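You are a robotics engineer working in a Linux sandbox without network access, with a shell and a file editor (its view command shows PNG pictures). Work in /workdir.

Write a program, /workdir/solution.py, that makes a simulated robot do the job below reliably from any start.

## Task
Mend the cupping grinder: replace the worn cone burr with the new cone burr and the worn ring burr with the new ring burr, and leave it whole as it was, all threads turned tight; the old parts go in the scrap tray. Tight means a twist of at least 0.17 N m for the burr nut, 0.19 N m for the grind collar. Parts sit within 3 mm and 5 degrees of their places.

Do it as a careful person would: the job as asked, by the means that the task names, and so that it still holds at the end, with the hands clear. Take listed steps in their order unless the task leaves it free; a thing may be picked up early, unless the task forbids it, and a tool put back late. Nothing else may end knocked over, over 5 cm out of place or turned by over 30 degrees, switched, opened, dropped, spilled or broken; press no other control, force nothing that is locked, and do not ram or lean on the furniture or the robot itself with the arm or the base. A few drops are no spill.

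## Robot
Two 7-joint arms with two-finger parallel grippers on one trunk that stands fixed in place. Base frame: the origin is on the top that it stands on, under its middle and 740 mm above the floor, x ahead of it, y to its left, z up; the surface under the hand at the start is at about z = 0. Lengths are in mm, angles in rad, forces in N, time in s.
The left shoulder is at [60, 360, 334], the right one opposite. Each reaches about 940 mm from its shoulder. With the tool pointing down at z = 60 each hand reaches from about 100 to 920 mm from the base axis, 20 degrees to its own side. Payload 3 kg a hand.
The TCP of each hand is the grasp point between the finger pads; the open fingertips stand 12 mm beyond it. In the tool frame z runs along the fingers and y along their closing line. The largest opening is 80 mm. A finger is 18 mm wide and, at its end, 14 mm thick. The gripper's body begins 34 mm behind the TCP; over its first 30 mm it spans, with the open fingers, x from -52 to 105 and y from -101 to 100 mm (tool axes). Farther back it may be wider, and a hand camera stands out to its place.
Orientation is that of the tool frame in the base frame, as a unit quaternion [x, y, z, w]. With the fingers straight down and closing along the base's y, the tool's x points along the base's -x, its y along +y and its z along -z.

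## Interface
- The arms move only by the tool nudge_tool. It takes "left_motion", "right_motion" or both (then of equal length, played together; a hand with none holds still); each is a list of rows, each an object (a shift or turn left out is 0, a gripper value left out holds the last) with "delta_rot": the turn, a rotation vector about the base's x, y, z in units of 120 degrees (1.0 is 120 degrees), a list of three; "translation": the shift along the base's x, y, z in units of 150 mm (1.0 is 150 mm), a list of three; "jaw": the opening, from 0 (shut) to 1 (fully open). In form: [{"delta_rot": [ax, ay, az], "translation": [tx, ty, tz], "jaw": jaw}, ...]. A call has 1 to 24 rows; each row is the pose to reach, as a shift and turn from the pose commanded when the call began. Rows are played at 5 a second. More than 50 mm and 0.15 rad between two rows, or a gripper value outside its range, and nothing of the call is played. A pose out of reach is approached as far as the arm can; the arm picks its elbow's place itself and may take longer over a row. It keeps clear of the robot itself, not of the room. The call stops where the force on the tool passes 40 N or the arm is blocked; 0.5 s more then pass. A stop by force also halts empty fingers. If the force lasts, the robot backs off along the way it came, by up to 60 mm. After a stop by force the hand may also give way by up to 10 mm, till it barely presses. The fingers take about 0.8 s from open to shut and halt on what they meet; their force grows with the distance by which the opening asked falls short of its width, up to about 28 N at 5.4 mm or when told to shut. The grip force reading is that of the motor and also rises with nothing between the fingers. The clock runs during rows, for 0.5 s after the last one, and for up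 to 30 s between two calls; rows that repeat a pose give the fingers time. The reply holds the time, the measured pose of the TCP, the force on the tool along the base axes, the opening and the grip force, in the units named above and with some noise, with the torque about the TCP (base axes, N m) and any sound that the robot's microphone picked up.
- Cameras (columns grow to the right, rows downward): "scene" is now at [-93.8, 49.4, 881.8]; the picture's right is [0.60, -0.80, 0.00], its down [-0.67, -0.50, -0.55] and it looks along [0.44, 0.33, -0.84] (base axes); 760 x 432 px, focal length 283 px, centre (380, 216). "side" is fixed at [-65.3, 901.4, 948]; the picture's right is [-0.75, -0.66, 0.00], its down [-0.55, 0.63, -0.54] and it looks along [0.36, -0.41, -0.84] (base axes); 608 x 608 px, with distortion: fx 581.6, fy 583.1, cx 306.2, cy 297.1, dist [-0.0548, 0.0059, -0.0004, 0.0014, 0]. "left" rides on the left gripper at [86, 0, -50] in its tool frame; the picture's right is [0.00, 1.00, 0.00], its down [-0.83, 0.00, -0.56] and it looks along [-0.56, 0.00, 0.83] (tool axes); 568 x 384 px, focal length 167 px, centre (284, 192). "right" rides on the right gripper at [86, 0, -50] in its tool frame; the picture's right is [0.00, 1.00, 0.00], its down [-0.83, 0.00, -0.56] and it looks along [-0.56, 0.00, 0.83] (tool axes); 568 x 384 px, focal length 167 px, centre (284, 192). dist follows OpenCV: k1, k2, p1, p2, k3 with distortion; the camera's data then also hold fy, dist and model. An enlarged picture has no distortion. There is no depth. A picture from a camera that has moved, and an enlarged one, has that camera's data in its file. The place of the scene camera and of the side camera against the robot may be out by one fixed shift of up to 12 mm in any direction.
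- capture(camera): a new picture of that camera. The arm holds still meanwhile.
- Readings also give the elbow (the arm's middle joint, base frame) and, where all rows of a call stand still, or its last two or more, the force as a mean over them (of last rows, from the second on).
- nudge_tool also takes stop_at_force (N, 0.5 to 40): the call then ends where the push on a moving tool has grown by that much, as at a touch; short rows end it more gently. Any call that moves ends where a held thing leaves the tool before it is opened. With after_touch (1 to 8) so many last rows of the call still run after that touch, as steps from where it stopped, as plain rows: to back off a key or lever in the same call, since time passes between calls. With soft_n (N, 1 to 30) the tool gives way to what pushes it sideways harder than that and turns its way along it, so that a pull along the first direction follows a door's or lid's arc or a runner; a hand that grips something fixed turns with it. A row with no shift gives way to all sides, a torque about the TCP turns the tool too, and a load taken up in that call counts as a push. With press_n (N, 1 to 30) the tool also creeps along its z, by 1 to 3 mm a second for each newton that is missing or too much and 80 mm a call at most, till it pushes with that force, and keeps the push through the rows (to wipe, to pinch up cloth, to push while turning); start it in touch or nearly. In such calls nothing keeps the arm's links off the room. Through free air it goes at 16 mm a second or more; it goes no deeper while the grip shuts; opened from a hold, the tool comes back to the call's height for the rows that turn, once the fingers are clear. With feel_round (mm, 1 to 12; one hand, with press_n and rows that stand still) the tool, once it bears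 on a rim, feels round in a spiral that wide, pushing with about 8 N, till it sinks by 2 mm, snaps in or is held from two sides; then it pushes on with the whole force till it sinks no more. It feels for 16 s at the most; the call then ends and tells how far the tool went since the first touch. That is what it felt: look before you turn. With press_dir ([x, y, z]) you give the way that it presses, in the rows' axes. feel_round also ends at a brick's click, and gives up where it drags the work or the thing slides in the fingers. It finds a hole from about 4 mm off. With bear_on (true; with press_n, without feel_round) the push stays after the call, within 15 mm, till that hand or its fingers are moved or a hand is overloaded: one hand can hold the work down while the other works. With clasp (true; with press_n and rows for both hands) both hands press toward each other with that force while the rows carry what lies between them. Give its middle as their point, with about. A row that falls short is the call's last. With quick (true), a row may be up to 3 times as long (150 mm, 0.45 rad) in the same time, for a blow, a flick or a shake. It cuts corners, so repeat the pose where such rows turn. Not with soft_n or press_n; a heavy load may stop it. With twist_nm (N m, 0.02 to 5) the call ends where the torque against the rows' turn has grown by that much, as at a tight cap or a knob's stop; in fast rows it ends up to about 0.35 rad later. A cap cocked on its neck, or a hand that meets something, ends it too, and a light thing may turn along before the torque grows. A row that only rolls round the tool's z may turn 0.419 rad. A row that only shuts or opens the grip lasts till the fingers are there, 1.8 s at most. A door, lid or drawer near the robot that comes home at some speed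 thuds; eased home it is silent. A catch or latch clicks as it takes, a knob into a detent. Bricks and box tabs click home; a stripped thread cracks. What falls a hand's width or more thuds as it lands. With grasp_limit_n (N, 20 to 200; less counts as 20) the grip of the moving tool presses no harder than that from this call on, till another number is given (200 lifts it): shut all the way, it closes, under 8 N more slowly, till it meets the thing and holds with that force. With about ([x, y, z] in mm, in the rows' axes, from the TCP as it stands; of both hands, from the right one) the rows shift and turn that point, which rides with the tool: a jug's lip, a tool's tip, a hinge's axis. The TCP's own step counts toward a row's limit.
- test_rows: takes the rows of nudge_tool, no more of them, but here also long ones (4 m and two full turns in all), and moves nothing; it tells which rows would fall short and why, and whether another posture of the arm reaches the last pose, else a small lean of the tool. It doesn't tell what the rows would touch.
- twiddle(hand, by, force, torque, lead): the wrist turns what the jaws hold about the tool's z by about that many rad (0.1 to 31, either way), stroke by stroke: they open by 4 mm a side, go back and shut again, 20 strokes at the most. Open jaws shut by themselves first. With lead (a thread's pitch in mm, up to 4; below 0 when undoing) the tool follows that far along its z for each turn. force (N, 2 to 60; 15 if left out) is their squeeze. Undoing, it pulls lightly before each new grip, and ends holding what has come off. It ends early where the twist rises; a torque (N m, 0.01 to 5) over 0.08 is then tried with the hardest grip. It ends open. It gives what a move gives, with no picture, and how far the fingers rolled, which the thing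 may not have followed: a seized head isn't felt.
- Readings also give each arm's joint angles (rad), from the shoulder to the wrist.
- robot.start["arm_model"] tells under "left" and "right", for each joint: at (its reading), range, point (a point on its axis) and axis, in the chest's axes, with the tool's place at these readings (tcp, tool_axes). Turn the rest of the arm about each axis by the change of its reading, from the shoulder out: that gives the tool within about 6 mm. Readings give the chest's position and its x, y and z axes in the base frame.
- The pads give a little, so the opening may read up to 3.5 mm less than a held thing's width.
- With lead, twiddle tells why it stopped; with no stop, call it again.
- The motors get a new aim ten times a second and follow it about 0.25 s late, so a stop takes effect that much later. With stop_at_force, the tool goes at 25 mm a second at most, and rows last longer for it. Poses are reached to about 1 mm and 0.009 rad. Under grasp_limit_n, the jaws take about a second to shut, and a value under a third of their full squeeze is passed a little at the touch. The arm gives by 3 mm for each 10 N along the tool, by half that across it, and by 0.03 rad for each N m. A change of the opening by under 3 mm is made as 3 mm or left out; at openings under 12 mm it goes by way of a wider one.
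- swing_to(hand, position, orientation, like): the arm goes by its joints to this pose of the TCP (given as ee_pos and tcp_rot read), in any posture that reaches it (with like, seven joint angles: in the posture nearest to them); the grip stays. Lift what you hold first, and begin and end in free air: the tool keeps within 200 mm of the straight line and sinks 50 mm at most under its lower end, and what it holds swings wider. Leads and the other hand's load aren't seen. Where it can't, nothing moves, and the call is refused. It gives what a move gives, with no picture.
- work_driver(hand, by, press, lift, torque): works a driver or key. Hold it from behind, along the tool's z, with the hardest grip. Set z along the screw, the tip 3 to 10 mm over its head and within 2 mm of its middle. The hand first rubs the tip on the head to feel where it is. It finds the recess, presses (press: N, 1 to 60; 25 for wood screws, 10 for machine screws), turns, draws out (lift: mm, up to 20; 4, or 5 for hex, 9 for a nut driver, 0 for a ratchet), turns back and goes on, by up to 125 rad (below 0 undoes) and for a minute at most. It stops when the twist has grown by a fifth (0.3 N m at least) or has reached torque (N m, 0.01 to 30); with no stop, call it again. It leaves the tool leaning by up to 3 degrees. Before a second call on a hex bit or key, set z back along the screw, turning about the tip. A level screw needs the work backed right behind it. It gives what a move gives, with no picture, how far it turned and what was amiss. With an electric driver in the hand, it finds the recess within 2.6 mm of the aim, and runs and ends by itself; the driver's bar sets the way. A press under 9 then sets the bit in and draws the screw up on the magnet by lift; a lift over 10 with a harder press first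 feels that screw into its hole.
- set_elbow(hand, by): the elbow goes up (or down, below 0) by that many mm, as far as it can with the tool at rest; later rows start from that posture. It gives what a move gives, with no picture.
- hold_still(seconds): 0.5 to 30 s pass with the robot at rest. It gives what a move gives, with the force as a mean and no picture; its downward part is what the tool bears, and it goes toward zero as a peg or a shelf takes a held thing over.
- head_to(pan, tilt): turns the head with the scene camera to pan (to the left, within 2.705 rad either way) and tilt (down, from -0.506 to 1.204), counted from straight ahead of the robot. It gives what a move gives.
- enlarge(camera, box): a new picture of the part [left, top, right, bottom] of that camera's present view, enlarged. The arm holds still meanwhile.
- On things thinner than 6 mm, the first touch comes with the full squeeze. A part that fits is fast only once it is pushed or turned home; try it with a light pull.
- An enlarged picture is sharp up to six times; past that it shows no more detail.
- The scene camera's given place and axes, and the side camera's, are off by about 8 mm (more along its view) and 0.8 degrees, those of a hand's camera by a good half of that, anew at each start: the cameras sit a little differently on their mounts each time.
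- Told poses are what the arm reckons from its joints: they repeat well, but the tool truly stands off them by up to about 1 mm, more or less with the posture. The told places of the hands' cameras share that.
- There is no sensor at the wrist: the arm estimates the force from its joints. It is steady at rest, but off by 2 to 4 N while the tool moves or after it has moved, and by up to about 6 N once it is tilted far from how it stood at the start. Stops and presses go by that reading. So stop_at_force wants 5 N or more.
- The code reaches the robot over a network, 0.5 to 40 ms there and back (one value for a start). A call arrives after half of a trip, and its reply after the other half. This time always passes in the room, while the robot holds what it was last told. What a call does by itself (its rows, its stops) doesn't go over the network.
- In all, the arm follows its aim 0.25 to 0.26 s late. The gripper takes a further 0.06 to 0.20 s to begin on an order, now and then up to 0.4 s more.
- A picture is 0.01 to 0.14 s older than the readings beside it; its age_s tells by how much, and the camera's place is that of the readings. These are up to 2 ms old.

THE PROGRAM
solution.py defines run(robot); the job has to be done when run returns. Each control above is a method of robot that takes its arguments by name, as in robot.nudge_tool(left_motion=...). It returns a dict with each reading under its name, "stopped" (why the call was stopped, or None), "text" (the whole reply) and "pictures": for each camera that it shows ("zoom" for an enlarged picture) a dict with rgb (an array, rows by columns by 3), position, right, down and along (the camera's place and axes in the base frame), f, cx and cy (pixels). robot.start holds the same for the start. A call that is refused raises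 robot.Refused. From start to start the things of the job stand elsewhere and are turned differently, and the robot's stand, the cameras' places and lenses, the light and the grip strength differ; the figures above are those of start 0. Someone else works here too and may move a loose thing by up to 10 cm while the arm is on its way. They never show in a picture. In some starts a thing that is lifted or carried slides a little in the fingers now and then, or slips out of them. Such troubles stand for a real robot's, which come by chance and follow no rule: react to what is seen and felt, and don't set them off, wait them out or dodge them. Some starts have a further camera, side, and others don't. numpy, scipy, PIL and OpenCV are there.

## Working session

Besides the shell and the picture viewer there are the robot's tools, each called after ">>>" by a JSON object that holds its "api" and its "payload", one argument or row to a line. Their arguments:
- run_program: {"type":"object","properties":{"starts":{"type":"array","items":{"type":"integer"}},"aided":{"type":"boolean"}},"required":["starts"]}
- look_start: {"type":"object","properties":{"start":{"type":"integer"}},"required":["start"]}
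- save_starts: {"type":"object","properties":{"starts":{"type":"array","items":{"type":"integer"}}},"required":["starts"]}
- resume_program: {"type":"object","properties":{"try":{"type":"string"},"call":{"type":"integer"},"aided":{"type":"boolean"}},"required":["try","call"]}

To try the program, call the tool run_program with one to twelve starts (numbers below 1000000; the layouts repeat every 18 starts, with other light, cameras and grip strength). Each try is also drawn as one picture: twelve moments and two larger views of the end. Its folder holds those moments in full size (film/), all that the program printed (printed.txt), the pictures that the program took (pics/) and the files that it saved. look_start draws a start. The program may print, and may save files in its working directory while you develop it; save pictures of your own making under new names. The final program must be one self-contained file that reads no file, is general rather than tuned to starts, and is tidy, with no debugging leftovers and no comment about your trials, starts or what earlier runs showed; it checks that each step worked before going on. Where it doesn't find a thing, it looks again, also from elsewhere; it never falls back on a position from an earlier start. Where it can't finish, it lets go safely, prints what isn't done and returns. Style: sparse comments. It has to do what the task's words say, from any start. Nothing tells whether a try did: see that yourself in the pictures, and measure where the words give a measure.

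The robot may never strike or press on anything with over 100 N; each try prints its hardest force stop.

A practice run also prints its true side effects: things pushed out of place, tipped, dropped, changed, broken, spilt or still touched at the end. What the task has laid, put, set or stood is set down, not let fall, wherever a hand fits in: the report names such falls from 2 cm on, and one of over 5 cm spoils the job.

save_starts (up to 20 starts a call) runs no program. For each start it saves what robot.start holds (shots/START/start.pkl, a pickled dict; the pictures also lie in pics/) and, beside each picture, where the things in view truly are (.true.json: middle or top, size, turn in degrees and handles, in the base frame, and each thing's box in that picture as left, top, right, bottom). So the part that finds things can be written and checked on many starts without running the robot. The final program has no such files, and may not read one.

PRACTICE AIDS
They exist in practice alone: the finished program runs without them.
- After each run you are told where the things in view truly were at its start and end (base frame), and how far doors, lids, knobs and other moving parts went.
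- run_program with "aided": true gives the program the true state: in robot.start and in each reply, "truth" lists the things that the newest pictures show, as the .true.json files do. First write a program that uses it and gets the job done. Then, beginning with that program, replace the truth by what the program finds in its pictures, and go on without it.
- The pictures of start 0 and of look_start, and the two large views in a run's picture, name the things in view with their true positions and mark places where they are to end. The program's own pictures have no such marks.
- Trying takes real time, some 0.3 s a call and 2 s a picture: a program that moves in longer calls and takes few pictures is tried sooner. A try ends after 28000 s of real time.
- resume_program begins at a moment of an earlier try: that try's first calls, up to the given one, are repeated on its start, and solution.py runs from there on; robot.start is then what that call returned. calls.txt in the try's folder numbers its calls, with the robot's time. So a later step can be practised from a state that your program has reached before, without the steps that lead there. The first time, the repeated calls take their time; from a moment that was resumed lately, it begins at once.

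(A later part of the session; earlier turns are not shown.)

>>> {"api": "run_program", "payload": {
  "starts": [19,22,25,26,29,34],
  "aided": true
}}

```text
start 19: the program ran to its end; ended at 183 s after 129 calls; force stops 0; side effects: worn ring is still touched; picture: runs/014_start19/film.png
truly, at the start (base frame, mm): new cone burr middle [297.0, 242.0, 11.0], turned 117.0 degrees; new ring burr middle [221.0, 179.0, 11.0], turned -25.0 degrees; bean hopper middle [306.0, 50.0, 196.0], turned -90.0 degrees; hopper lid middle [306.0, 50.0, 245.0], turned -90.0 degrees; grind collar middle [306.0, 50.0, 144.0], turned -90.0 degrees; scrap tray top [237.0, -217.0, 4.0], turned -59.0 degrees; grinder leaflet middle [522.0, 153.0, 133.0], turned -100.0 degrees
truly, at the end (base frame, mm): new cone burr middle [297.0, 242.0, 11.0], turned 117.0 degrees; new ring burr middle [221.0, 179.0, 11.0], turned -25.0 degrees; bean hopper middle [367.0, 310.0, 42.0], turned -105.0 degrees; hopper lid middle [366.0, -151.0, 14.0], turned -61.0 degrees; burr nut middle [306.0, 50.0, 158.0], turned -90.0 degrees; grind collar middle [367.0, 190.0, 21.0], turned -32.0 degrees; worn cone burr middle [306.0, 50.0, 140.0], turned -90.0 degrees; worn ring burr middle [306.0, 49.0, 201.0], turned -90.0 degrees; scrap tray top [237.0, -217.0, 4.0], turned -59.0 degrees; grinder leaflet middle [522.0, 153.0, 133.0], turned -100.0 degrees; scrap tray middle [237.0, -217.0, 11.0], turned -59.0 degrees
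FAILED 129 Trouble('swing_to was refused: it found no way there; nothing moved')

start 22: the program ran to its end; ended at 188 s after 136 calls; force stops 0; side effects: worn ring is still touched; picture: runs/014_start22/film.png
truly, at the start (base frame, mm): new cone burr middle [454.0, 126.0, 11.0], turned -130.0 degrees; new ring burr middle [311.0, 246.0, 11.0], turned 123.0 degrees; bean hopper middle [356.0, 100.0, 196.0], turned -90.0 degrees; hopper lid middle [356.0, 100.0, 245.0], turned -90.0 degrees; grind collar middle [356.0, 100.0, 144.0], turned -90.0 degrees; scrap tray top [342.0, -199.0, 4.0], turned -114.0 degrees; grinder leaflet middle [622.0, 138.0, 133.0], turned -97.0 degrees
truly, at the end (base frame, mm): new cone burr middle [454.0, 126.0, 11.0], turned -130.0 degrees; new ring burr middle [311.0, 246.0, 11.0], turned 123.0 degrees; bean hopper middle [256.0, -61.0, 42.0], turned 29.0 degrees; hopper lid middle [415.0, -60.0, 14.0], turned -105.0 degrees; burr nut middle [356.0, 100.0, 158.0], turned -90.0 degrees; grind collar middle [415.0, 240.0, 21.0], turned -86.0 degrees; worn cone burr middle [356.0, 100.0, 140.0], turned -90.0 degrees; worn ring burr middle [483.0, 38.0, 180.0], turned 169.0 degrees; scrap tray top [342.0, -199.0, 4.0], turned -114.0 degrees; grinder leaflet middle [622.0, 138.0, 133.0], turned -97.0 degrees; scrap tray middle [342.0, -199.0, 11.0], turned -114.0 degrees
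FAILED 136 Trouble('swing_to was refused: it found no way there; nothing moved')

start 25: the program ran to its end; ended at 100 s after 83 calls; force stops 0; side effects: burr hopper is still touched; picture: runs/014_start25/film.png
truly, at the start (base frame, mm): new cone burr middle [353.0, 357.0, 11.0], turned -109.0 degrees; new ring burr middle [371.0, 287.0, 11.0], turned 148.0 degrees; bean hopper middle [356.0, 100.0, 196.0], turned -90.0 degrees; hopper lid middle [356.0, 100.0, 245.0], turned -90.0 degrees; grind collar middle [356.0, 100.0, 144.0], turned -90.0 degrees; scrap tray top [219.0, -216.0, 4.0], turned -93.0 degrees; grinder leaflet middle [582.0, 185.0, 133.0], turned -95.0 degrees
truly, at the end (base frame, mm): new cone burr middle [353.0, 357.0, 11.0], turned -109.0 degrees; new ring burr middle [371.0, 287.0, 11.0], turned 148.0 degrees; bean hopper middle [321.0, 50.0, 365.0], turned -91.0 degrees; hopper lid middle [396.0, -99.0, 14.0], turned -90.0 degrees; burr nut middle [356.0, 100.0, 158.0], turned -90.0 degrees; grind collar middle [356.0, 100.0, 144.0], turned -90.0 degrees; worn cone burr middle [356.0, 100.0, 140.0], turned -90.0 degrees; worn ring burr middle [356.0, 100.0, 140.0], turned -90.0 degrees; scrap tray top [219.0, -216.0, 4.0], turned -93.0 degrees; grinder leaflet middle [582.0, 185.0, 133.0], turned -95.0 degrees
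FAILED 83 Trouble('swing_to was refused: it found no way there; nothing moved')

start 26: the program ran to its end; ended at 337 s after 231 calls; force stops 0; side effects: worn cone is still touched; picture: runs/014_start26/film.png
truly, at the start (base frame, mm): new cone burr middle [303.0, 245.0, 11.0], turned 163.0 degrees; new ring burr middle [204.0, 256.0, 11.0], turned 71.0 degrees; bean hopper middle [306.0, 50.0, 196.0], turned -90.0 degrees; hopper lid middle [306.0, 50.0, 245.0], turned -90.0 degrees; grind collar middle [306.0, 50.0, 144.0], turned -90.0 degrees; scrap tray top [191.0, -250.0, 4.0], turned -124.0 degrees; grinder leaflet middle [508.0, -74.0, 133.0], turned -81.0 degrees
truly, at the end (base frame, mm): new cone burr middle [303.0, 245.0, 11.0], turned 163.0 degrees; new ring burr middle [204.0, 256.0, 11.0], turned 71.0 degrees; bean hopper middle [426.0, 231.0, 42.0], turned -105.0 degrees; hopper lid middle [306.0, -110.0, 14.0], turned -60.0 degrees; burr nut middle [186.0, -70.0, 7.0], turned 30.0 degrees; grind collar middle [165.0, 150.0, 21.0], turned 13.0 degrees; worn cone burr middle [306.0, 50.0, 198.0], turned -90.0 degrees; worn ring burr middle [203.0, -232.0, 15.0], turned -135.0 degrees; scrap tray top [191.0, -250.0, 4.0], turned -124.0 degrees; grinder leaflet middle [508.0, -74.0, 133.0], turned -81.0 degrees; scrap tray middle [191.0, -250.0, 11.0], turned -124.0 degrees
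FAILED 231 Trouble('swing_to was refused: it found no way there; nothing moved')

start 29: the program ran to its end; ended at 362 s after 267 calls; force stops 0; side effects: burr cone is still touched; picture: runs/014_start29/film.png
truly, at the start (base frame, mm): new cone burr middle [313.0, 521.0, 11.0], turned 172.0 degrees; new ring burr middle [97.0, 481.0, 11.0], turned -171.0 degrees; bean hopper middle [356.0, 200.0, 196.0], turned -90.0 degrees; hopper lid middle [356.0, 200.0, 245.0], turned -90.0 degrees; grind collar middle [356.0, 200.0, 144.0], turned -90.0 degrees; scrap tray top [414.0, -77.0, 4.0], turned -92.0 degrees; grinder leaflet middle [600.0, 121.0, 133.0], turned -92.0 degrees
truly, at the end (base frame, mm): new cone burr middle [312.0, 521.0, 61.0], turned 172.0 degrees; new ring burr middle [97.0, 481.0, 11.0], turned -171.0 degrees; bean hopper middle [157.0, 162.0, 42.0], turned -76.0 degrees; hopper lid middle [237.0, 21.0, 14.0], turned -75.0 degrees; burr nut middle [277.0, -100.0, 7.0], turned -32.0 degrees; grind collar middle [357.0, 61.0, 21.0], turned -81.0 degrees; worn cone burr middle [413.0, -107.0, 15.0], turned 98.0 degrees; worn ring burr middle [407.0, -53.0, 15.0], turned -105.0 degrees; scrap tray top [414.0, -77.0, 4.0], turned -92.0 degrees; white plug middle [256.0, 825.0, 7.0], turned 0.0 degrees; red plug middle [301.0, 839.0, 7.0], turned 0.0 degrees; green plug middle [346.0, 837.0, 7.0], turned 0.0 degrees; yellow plug middle [211.0, 849.0, 7.0], turned 0.0 degrees; blue plug middle [166.0, 851.0, 7.0], turned 0.0 degrees
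FAILED 267 Trouble('swing_to was refused: it found no way there; nothing moved')

start 34: the program ran to its end; ended at 28 s after 11 calls; force stops 0; side effects: none; picture: runs/014_start34/film.png
truly, at the start (base frame, mm): new cone burr middle [50.0, 661.0, 11.0], turned -1.0 degrees; new ring burr middle [374.0, 550.0, 11.0], turned -20.0 degrees; bean hopper middle [306.0, 350.0, 196.0], turned -90.0 degrees; hopper lid middle [306.0, 350.0, 245.0], turned -90.0 degrees; grind collar middle [306.0, 350.0, 144.0], turned -90.0 degrees; scrap tray top [249.0, 144.0, 4.0], turned -101.0 degrees
truly, at the end (base frame, mm): new cone burr middle [50.0, 661.0, 11.0], turned -1.0 degrees; new ring burr middle [374.0, 550.0, 11.0], turned -20.0 degrees; bean hopper middle [306.0, 350.0, 196.0], turned -90.0 degrees; hopper lid middle [306.0, 350.0, 245.0], turned -90.0 degrees; grind collar middle [306.0, 350.0, 144.0], turned -90.0 degrees; scrap tray top [249.0, 144.0, 4.0], turned -101.0 degrees; grinder leaflet middle [512.0, 256.0, 133.0], turned -99.0 degrees
FAILED 11 Trouble('swing_to was refused: it found no way there; nothing moved')
```

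```bash
cd /workdir && wc -l src/*.py dev/*.py && cat src/a_head.py src/b_parts.py
```

```text
    90 src/a_head.py
    84 src/b_parts.py
   291 src/c_vision.py
   114 src/d_kin.py
   187 src/e_arm.py
   145 src/f_room.py
   355 src/g_job.py
   100 dev/aid.py
  1270 dev/core.py
    22 dev/e1.py
    21 dev/e2.py
    18 dev/e3.py
    20 dev/e4.py
    24 dev/e5.py
    15 dev/e6.py
    21 dev/e7.py
    90 dev/fake.py
    81 dev/kin.py
    12 dev/mont.py
     8 dev/sub.py
    14 dev/t_cost.py
    13 dev/t_dbg.py
    13 dev/t_dbg2.py
    38 dev/t_dim.py
     9 dev/t_facts.py
    19 dev/t_kin.py
     8 dev/t_leaf.py
    15 dev/t_prof.py
     8 dev/t_tray.py
    13 dev/t_v1.py
    19 dev/v0.py
   103 dev/xlib.py
  3240 total
"""Replace both burrs of the cupping grinder.

The grinder is taken apart from the top, the worn burrs go to the scrap tray and the
parts are fitted in the order of the leaflet. All parts are round, so each is found
by matching its outline in the pictures. Lengths are in mm, angles in rad.
"""
import copy
from contextlib import suppress
from dataclasses import dataclass, field
from itertools import product

import cv2
import numpy as np
from scipy.optimize import least_squares
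from scipy.sparse.csgraph import dijkstra
from scipy.spatial.transform import Rotation

TURN = 2 * np.pi
UP = np.array([0.0, 0.0, 1.0])


class Trouble(Exception):
    """A step did not work."""


class OutOfReach(Trouble):
    """The arm cannot get there."""


class Dropped(Trouble):
    """The part is no longer between the fingers."""


# ---------------------------------------------------------------- geometry

def norm(v):
    return np.linalg.norm(v, axis=-1)


def unit(v):
    return v / np.maximum(norm(v), 1e-12)[..., None]


def dot(a, b):
    return (a * b).sum(-1)


def wrap(angle, period=TURN):
    return (angle + period / 2) % period - period / 2


def spin(axis, angle):
    return Rotation.from_rotvec(np.asarray(angle, float)[..., None] * axis).as_matrix()


def turn_of(rot):
    return Rotation.from_matrix(rot).as_rotvec()


def swivel(u, v):
    """The smallest rotation that takes direction u to v."""
    return Rotation.align_vectors(v, u)[0].as_matrix()


def angle_between(u, v):
    return np.arccos(np.clip(dot(u, v), -1, 1))


def angle_about(w, u, v):
    return np.arctan2(dot(np.cross(u, v), w), dot(u, v) - dot(u, w) * dot(v, w))


def heading(angle):
    angle = np.asarray(angle, float)
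    return np.stack([np.cos(angle), np.sin(angle), 0 * angle], -1)


def at_height(point, z):
    return np.array([point[0], point[1], z], float)


def tool_down(yaw, lean=0.0):
    """Tool frame with the fingers down, leaning about their closing line."""
    return spin(UP, yaw) @ np.diag([-1.0, 1.0, -1.0]) @ spin(np.array([0.0, 1.0, 0.0]), lean)


def yaw_of(rot):
    return np.arctan2(-rot[0, 1], rot[1, 1])


# ---------------------------------------------------------------- parts

@dataclass(eq=False)
class Part:
    name: str
    colour: str
    profile: list       # section through the part as (radius, height), anticlockwise
    rims: list          # circles that show as edges; those at the first one's height form its face
    seat: float         # height of its foot on the finished grinder
    entry: float        # height of its foot where it meets what it fits onto
    grip: float         # height of the TCP over its foot
    width: float        # between the fingers
    wall: float = 0.0   # radius of the wall to pinch, if too wide for the jaws
    pitch: float = 0.0
    lugs: bool = False
    leeway: float = 2.0  # how far over its seat it may come to bear when lowered
    body: np.ndarray = field(init=False, repr=False)

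    def __post_init__(self):
        section = np.array(self.profile, float)
        self.radius, self.height = section.max(0)
        self.face = self.rims[0][1]
        self.gape = max(self.width + 14, 30)
        self.body = np.zeros((int(self.height * 10) + 12, int(self.radius * 10) + 12), np.uint8)
        cv2.fillPoly(self.body, [np.round(section * 10 + [0, 5]).astype(np.int32)], 1)
        self.body = cv2.erode(self.body, np.ones((5, 5), np.uint8))

    def fits(self, opening):
        return max(self.width - 4, 1.3) < opening < self.width + 2.5

    def contains(self, points):
        row = np.clip(points[..., 2] * 10 + 5.5, 0, self.body.shape[0] - 1).astype(int)
        col = np.clip(norm(points[..., :2]) * 10 + 0.5, 0, self.body.shape[1] - 1).astype(int)
        return self.body[row, col] > 0


def cone_burr(name, colour):
    return Part(name, colour, [(4.3, 0), (14, 0), (14, 1.5), (9, 10), (9, 22), (4.3, 22)],
                [(9, 22), (4.3, 22), (14, 1.5), (9, 10)], seat=129, entry=162, grip=24.5, width=18)


def ring_burr(name, colour):
    return Part(name, colour, [(15, 0), (21.5, 0), (21.5, 22), (16.6, 22), (13, 12)],
                [(21.5, 22), (16.6, 22), (21.5, 0.5)], seat=129, entry=165, grip=24.5, width=43, lugs=True)


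NEW_CONE, WORN_CONE = cone_burr("new cone burr", "steel"), cone_burr("worn cone burr", "rust")
NEW_RING, WORN_RING = ring_burr("new ring burr", "steel"), ring_burr("worn ring burr", "rust")
NUT = Part("burr nut", "brass", [(4.3, 0), (10.8, 0), (10.8, 14), (4.3, 14)],
           [(10.5, 14), (4.3, 14), (10.8, 0)], seat=151, entry=162, grip=13.5, width=22, pitch=1.25, leeway=10.5)
COLLAR = Part("grind collar", "black", [(25, 0), (28.7, 0), (28.7, 41), (21.8, 41), (20, 39.4), (20, 28), (25, 28)],
              [(28.4, 41), (21.8, 41), (20, 39.4), (28.7, 0)], seat=123, entry=165, grip=33, width=58, pitch=2.0, leeway=12)
HOPPER = Part("bean hopper", "amber", [(16, 0), (18.5, 0), (18.5, 30), (44, 56), (44, 84), (41.5, 84), (41.5, 57), (16, 31)],
              [(44, 84), (41.5, 84), (44, 56), (16, 31), (18.5, 0)], seat=154, entry=165, grip=77, width=2.5, wall=42.7)
LID = Part("hopper lid", "black", [(0, 0), (40.5, 0), (40.5, 7), (46, 7), (46, 10), (11, 10), (11, 27), (10, 28), (0, 28)],
           [(46, 10), (11, 10), (10, 28)], seat=231, entry=238, grip=25.5, width=22)

TAKE_OFF = (LID, HOPPER, COLLAR, WORN_RING, NUT, WORN_CONE)
PUT_ON = (NEW_CONE, NUT, NEW_RING, COLLAR, HOPPER, LID)
TRAY_SIZE, TRAY_FLOOR, TRAY_RIM = np.array([124.0, 94.0]), 4.0, 22.0
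LEAFLET_WIDTH, LEAFLET_HEIGHT, LEAFLET_LEAN = 420.0, 297.0, 0.47


@dataclass
class Pose:
    """Where a part is: the middle of its foot, its axis and, for a ring burr, its lugs' line."""
    foot: np.ndarray
    axis: np.ndarray = field(default_factory=UP.copy)
    lug: np.ndarray = field(default_factory=lambda: heading(0.0))

    def moved(self, rot, shift):
        return Pose(rot @ self.foot + shift, rot @ self.axis, rot @ self.lug)

    @property
    def frame(self):
        side = np.cross(self.axis, self.lug)
        side = unit(side if norm(side) > 0.1 else np.cross(self.axis, UP))
        return np.column_stack([np.cross(side, self.axis), side, self.axis])

    @property
    def tilt(self):
        return angle_between(self.axis, UP)
```

```bash
cd /workdir && cat src/d_kin.py src/e_arm.py
```

```text
# ---------------------------------------------------------------- arm model

def two_turns(w1, w2, u, v, sign):
    """Angles a, b with spin(w1, a) spin(w2, b) u = v for square axes; NaN where there are none."""
    a, b = dot(v, w1), dot(u, w2)
    rest = dot(u, u) - a * a - b * b
    mid = np.outer(a, w1) + np.outer(b, w2) + np.outer(sign * np.sqrt(np.where(rest < 0, np.nan, rest)), np.cross(w1, w2))
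    return angle_about(w1, mid, v), angle_about(w2, u, mid)


# Balls (x, y, z, radius) that cover the hand and its drive, in the tool frame.
HAND = np.array([(0, y, z, 24) for y in (-80, -48, -16, 16, 48, 80) for z in (-55, -90)]
                + [(-34, 0, -56, 21), (-34, 0, -85, 21), (93, 0, -66, 23), (55, 0, -90, 15), (0, 68, -130, 25), (0, -68, -130, 25),
                   (0, 0, -135, 45), (0, 0, -190, 45), (0, 0, -245, 46)], float)
NEAR, LINKS = 7, 15     # counts of balls up to the elbow and up to the wrist


class Chain:
    def __init__(self, model, chest):
        self.rest = np.array(model["at"], float)
        self.low, self.high = np.array(model["range"], float).T
        self.points = np.array(model["point"], float) + chest
        self.axes = unit(np.array(model["axis"], float))
        self.tcp = np.array(model["tcp"], float) + chest
        self.tool = Rotation.from_matrix(np.transpose(model["tool_axes"])).as_matrix()
        self.shoulder = self.points[0]

    def forward(self, q):
        """Joint points, joint axes, TCP and tool frame for an array of postures."""
        q = np.atleast_2d(q)
        rot, shift = np.tile(np.eye(3), (len(q), 1, 1)), np.zeros((len(q), 3))
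        points, axes = [], []
        for point, axis, angle in zip(self.points, self.axes, (q - self.rest).T):
            points.append(rot @ point + shift)
            axes.append(rot @ axis)
            rot = rot @ spin(axis, angle)
            shift = points[-1] - rot @ point
        return np.array(points), np.array(axes), rot @ self.tcp + shift, rot @ self.tool

    def inverse(self, position, rot, samples=120):
        """Postures that reach the pose, sampled along the last joint."""
        axes, points = self.axes, self.points
        whole = rot @ self.tool.T
        d7 = np.linspace(self.low[6], self.high[6], samples) - self.rest[6]
        upto6 = whole @ spin(axes[6], -d7)
        reach = position + whole @ (points[6] - self.tcp) + upto6 @ (points[5] - points[6]) - points[0]
        lower, upper = points[5] - points[3], points[0] - points[3]
        cosine = (lower @ lower + upper @ upper - dot(reach, reach)) / (2 * norm(lower) * norm(upper))
        bend = angle_about(axes[3], lower, upper)
        d4 = bend - np.sign(bend) * np.arccos(np.clip(cosine, -1, 1))
        elbow = spin(axes[3], d4)
        found = []
        for wrist_side in (1, -1):
            d5, d6 = two_turns(axes[4], axes[5], -np.einsum("ni,nij->nj", reach, upto6), upper @ elbow - lower, wrist_side)
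            good = np.isfinite(d5) & (abs(cosine) < 1)
            d5, d6 = np.nan_to_num([d5, d6])
            upto3 = upto6 @ (elbow @ spin(axes[4], d5) @ spin(axes[5], d6)).transpose(0, 2, 1)
            for shoulder_side in (1, -1):
                d1, d2 = np.nan_to_num(two_turns(axes[0], axes[1], axes[2], upto3 @ axes[2], shoulder_side))
                third = (spin(axes[0], d1) @ spin(axes[1], d2)).transpose(0, 2, 1) @ upto3
                d3 = angle_about(axes[2], axes[3], third @ axes[3])
                found.append(np.column_stack([d1, d2, d3, d4, d5, d6, d7])[good] + self.rest)
        middle = (self.low + self.high) / 2
        q = wrap(np.concatenate(found) - middle) + middle
        return q[self.margin(q) > 0.025]

    def margin(self, q):
        return np.minimum(q - self.low, self.high - q).min(-1)

    def nearest(self, position, rot, like):
        q = self.inverse(position, rot, 240)
        return q[(norm(q - like) + 4 * np.maximum(0.15 - self.margin(q), 0)).argmin()] if len(q) else None

    def strain(self, q):
        """How awkward postures are: joints near their ends, the elbow out to the side."""
        points = self.forward(q)[0] - self.shoulder
        aside = abs(dot(points[3], unit(np.cross(points[4], UP))))
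        return 6 * np.maximum(0.4 - self.margin(q), 0) + (aside / 250) ** 2 + np.maximum(150 - points[3][:, 2], 0) / 100

    def balls(self, q, extra=np.zeros((0, 4))):
        """Centres (postures x balls x 3) and radii of balls that cover the arm."""
        points, axes, tcp, rot = self.forward(q)
        shoulder, elbow, wrist = points[0], points[3], points[4]
        fore = axes[4] * dot(elbow - wrist, axes[4])[:, None]
        links = ([(shoulder + side * 72 * axes[1], 58) for side in (1, -1)]
                 + [(shoulder + share * (points[2] - shoulder), 60) for share in (0.3, 0.55, 0.8)]
                 + [(elbow + side * 55 * axes[3], 60) for side in (1, -1)]
                 + [(wrist + share * fore, 58) for share in (0.85, 0.65, 0.5)]
                 + [(wrist + share * fore + 78 * axes[5], 50) for share in (0.4, 0.2, 0.0)]
                 + [(wrist, 52), ((wrist + points[6]) / 2 - 45 * rot[..., 2], 48)])
        tool = np.concatenate([HAND, extra])
        centres = np.concatenate([np.stack([c for c, _ in links], 1), tcp[:, None] + tool[:, :3] @ rot.transpose(0, 2, 1)], 1)
        return centres, np.concatenate([[r for _, r in links], tool[:, 3]])


def solid(middle, half=(0, 0, 0), rot=np.eye(3), disc=0.0, ball=0.0):
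    """An obstacle: a box, widened by a disc in its own plane and then by a ball."""
    return np.concatenate([middle, half, np.ravel(rot), [disc, ball]])


def column(place, radius, top, bottom=0.0):
    return solid(at_height(place, (top + bottom) / 2), (0, 0, (top - bottom) / 2), disc=radius)


def distances(points, solids):
    """From each point to the nearest solid."""
    least = np.full(points.shape[:-1], np.inf)
    for each in solids:
        out = np.maximum(abs((points - each[:3]) @ each[6:15].reshape(3, 3)) - each[3:6], 0)
        flat = np.maximum(np.hypot(out[..., 0], out[..., 1]) - each[15], 0)
        least = np.minimum(least, np.hypot(flat, out[..., 2]) - each[16])
    return least


# ---------------------------------------------------------------- arms

class Arm:
    def __init__(self, room, name):
        self.room, self.name = room, name
        self.chain = Chain(room.readings["arm_model"][name], np.array(room.readings["chest position"]))
        self.base = at_height(self.chain.shoulder, 0)
        self.stand = [column(self.base, 68, 270), solid(self.base + [19, 0, 8], (113, 95, 8)),
                      solid(self.base + [-60, 0, 70], (95, 70, 70))]
        self.parked = np.array([2.0 * np.sign(self.base[1] * self.chain.axes[0, 2]), -0.25, 0, 1.95, 0, 1.44, -0.8])
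        wide = View(room.readings["pictures"][name])
        self.lens = wide.moved(self.rot.T, -self.rot.T @ self.position)
        self.mount = self.axis = None   # how its camera sits, and where it has the grinder's axis
        self.part = self.held = None    # what the hand holds, and its pose in the tool frame

    def read(self, key):
        return np.array(self.room.readings[f"{self.name}_{key}"], float)

    position = property(lambda self: self.read("ee_pos"))
    rot = property(lambda self: Rotation.from_quat(self.read("tcp_rot")).as_matrix())
    joints = property(lambda self: self.read("joint angles"))
    opening = property(lambda self: float(self.read("opening")))
    twist = property(lambda self: self.read("torque")[2])
    camera = property(lambda self: self.lens.moved(self.rot, self.position))
    carried = property(lambda self: self.held.moved(self.rot, self.position))

    def look(self, point, radius):
        picture = self.room.enlarge(self.name, self.camera, point, radius)
        return View(picture, self.mount, (self.position, self.rot, self.opening))

    # ---- short moves

    def play(self, steps, opening=None, **options):
        """Play (shift, turn) steps; tells whether the call was stopped."""
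        rows = [{"translation": list(shift / 150), "delta_rot": list(turn * 3 / TURN)} for shift, turn in steps]
        if opening is not None:
            rows = [{**row, "jaw": min(opening / 80, 1.0)} for row in rows]
        return bool(self.room.call("nudge_tool", **{f"{self.name}_motion": rows}, **options)["stopped"])

    def move(self, shift, turn=np.zeros(3), step=30, settle=0, **options):
        count = int(np.clip(np.ceil(max(norm(shift) / step, norm(turn) / 0.12)), 1, 24 - settle))
        shares = np.minimum(np.arange(1, count + settle + 1) / count, 1)
        return self.play([(share * shift, share * turn) for share in shares], **options)

    def roll(self, angle, pitch=0.0, step=0.41, about=None, **options):
        """Turn about the upright through about, rising as a thread of that pitch does."""
        arm = np.zeros(3) if about is None else self.position - about
        angles = np.linspace(0, angle, int(np.clip(np.ceil(abs(angle) / step), 1, 24)) + 1)[1:]
        return self.play([(spin(UP, a) @ arm - arm + UP * pitch * a / TURN, a * UP) for a in angles], **options)

    def roll_left(self, way):
        """How far the wrist can still roll; way is 1 for anticlockwise, -1 for clockwise."""
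        q = self.joints
        rising = way * self.chain.forward(q)[1][6, 0, 2] > 0
        return (self.chain.high[6] - q[6] if rising else q[6] - self.chain.low[6]) - 0.3

    def grip(self, opening):
        self.play([(np.zeros(3), np.zeros(3))] * 2, opening)

    def reach(self, position, rot=None, within=0.6):
        """Go straight to the pose and correct what is missing."""
        rot = self.rot if rot is None else rot
        for _ in range(4):
            shift, turn = position - self.position, turn_of(rot @ self.rot.T)
            if norm(shift) < within and norm(turn) < within / 50:
                return
            if self.move(shift, turn):
                raise Trouble(f"the {self.name} hand met something")
        if norm(position - self.position) > within + 3:
            raise Trouble(f"the {self.name} hand fell short")

    def sink(self, z, step=2.0, force=6):
        """Go down to z or till something is touched; tells whether it was."""
        return self.move((z - self.position[2]) * UP, step=step, stop_at_force=force)

    # ---- long moves

    def load(self, opening):
        """Balls that cover the fingers and what they hold, in the tool frame."""
        balls = [(0, side * (opening / 2 + out), z, radius)
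                 for side in (1, -1) for out, z, radius in ((6, 0, 10), (14, -20, 14))]
        if self.part:
            middle = self.held.foot + self.held.axis * self.part.height / 2
            balls.append((*middle, np.hypot(self.part.radius, self.part.height / 2)))
        return np.array(balls, float)

    def clearance(self, q, solids, extra):
        """The gap round each ball of the arm, for each posture."""
        centres, radii = self.chain.balls(q, extra)
        gap = distances(centres, solids)
        gap[:, NEAR:] = np.minimum(gap[:, NEAR:], distances(centres[:, NEAR:], self.stand))
        own = norm(centres[:, LINKS:, None] - centres[:, None, :NEAR]) - radii[:NEAR]
        gap[:, LINKS:] = np.minimum(gap[:, LINKS:], own.min(-1))
        return gap - radii

    def postures(self, options, solids, opening, rise):
        """For (position, frame, cost) options: (cost, posture higher by rise, option), best first."""
        ranked, fingers = [], self.load(opening)[:4]
        for option in sorted(options, key=lambda each: each[2]):
            position, rot, cost = option
            if len(ranked) > 3 and cost > ranked[3][0]:
                break
            q = self.chain.inverse(position, rot)
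            cost = cost + self.chain.strain(q) + 0.15 * norm(q - self.joints)
            q, cost = q[np.argsort(cost)[:40]], np.sort(cost)[:40]
            gap = self.clearance(q, solids, fingers)
            cost = cost + (np.maximum(1 - gap / 25, 0) ** 3).sum(1) * 2 + np.where(gap.min(1) > 1, 0, np.inf)
            for index in np.argsort(cost)[:min(3, np.isfinite(cost).sum())]:
                above = self.chain.nearest(position + rise * UP, rot, q[index])
                if (above is not None and norm(above - q[index]) < 0.8
                        and self.clearance(np.linspace(q[index], above, 4), solids, fingers).min() > 1):
                    ranked.append((cost[index] + self.chain.strain(above[None])[0] / 2, above, option))
                    ranked.sort(key=lambda entry: entry[0])
                    break
        return ranked

    def waypoints(self, ends):
        """Postures above the two ends of a move and between them."""
        _, _, places, rots = self.chain.forward(ends)
        nodes = [self.chain.nearest(at_height(place, z), rot, q) for q, place, rot in zip(ends, places, rots)
                 for z in (place[2] + 50, place[2] + 120, 330, 430) if z > place[2]]
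        between = np.linspace(*ends, 4)
        for q, place, rot in zip(between, *self.chain.forward(between)[2:]):
            out = unit(at_height(place - self.base, 0))
            nodes += [self.chain.nearest(self.base + far * out + z * UP, tool_down(yaw_of(rot)), q)
                      for far, z in ((340, 400), (450, 400), (400, 520))]
            nodes += [q - lift * np.eye(7)[1] for lift in (0.25, 0.5)]
        return [q for q in nodes if q is not None]

    def route(self, goal, solids, gap, scatter):
        """Postures that lead to goal and keep that gap, or None; scatter adds so many chance ones to choose from."""
        ends, extra = np.array([self.joints, goal]), self.load(self.opening)
        need = np.minimum(self.clearance(ends, solids, extra).min(0) - 2, gap)
        chance = np.linspace(*ends, scatter) + self.room.rng.normal(0, 0.35, (scatter, 7))
        nodes = np.array([*ends, *(q for q in [*self.waypoints(ends), *chance] if self.chain.margin(q) > 0.025)])
        nodes = nodes[(self.clearance(nodes, solids, extra) > need).all(1)]
        lengths = norm(nodes[:, None] - nodes) + 0.6 + np.maximum(self.chain.forward(nodes)[3][:, 2, 2] + 1, 0) * 20
        passed = set()
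        while True:
            total, before = dijkstra(lengths, indices=0, return_predecessors=True)
            if np.isinf(total[1]):
                return None
            path = [1]
            while path[0]:
                path.insert(0, before[path[0]])
            for a, b in set(zip(path, path[1:])) - passed:
                q = np.linspace(nodes[a], nodes[b], int(abs(nodes[a] - nodes[b]).max() / 0.03) + 5)
                if (self.clearance(q, solids, extra) < need).any():
                    lengths[a, b] = lengths[b, a] = 0
                    break
                passed.add((a, b))
            else:
                return nodes[path[1:]]

    def swing(self, goal):
        """Go by the joints, in pieces that keep the tool near a straight line."""
        start = self.joints
        _, _, places, rots = self.chain.forward(np.linspace(start, goal, 20))
        if (norm(places - np.linspace(places[0], places[-1], 20)).max() > 130
                or places[:, 2].min() < places[[0, -1], 2].min() - 30):
            self.swing((start + goal) / 2)
            self.swing(goal)
        elif self.room.call("swing_to", hand=self.name, position=list(places[-1]), like=list(goal),
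                            orientation=list(Rotation.from_matrix(rots[-1]).as_quat()))["stopped"]:
            raise Trouble(f"the {self.name} arm met something")

    def follow(self, goal):
        for gap, scatter in ((20, 0), (10, 20), (4, 60)):
            path = self.route(goal, self.room.obstacles(self), gap, scatter)
            if path is not None:
                for q in path:
                    self.swing(q)
                return
        raise OutOfReach(f"the {self.name} arm has no way there")

    def travel(self, options, rise=0.0, opening=None, at_grinder=False, apart=None):
        """Go to a point above the best of the options and give that option."""
        opening = self.opening if opening is None else opening
        for _, q, option in self.postures(options, self.room.obstacles(self, at_grinder, apart), opening, rise)[:4]:
            with suppress(OutOfReach):
                self.follow(q)
                return option
        raise OutOfReach(f"the {self.name} arm cannot get there")

    def park(self):
        if abs(self.joints - self.parked).max() > 0.05:
            self.follow(self.parked)
```

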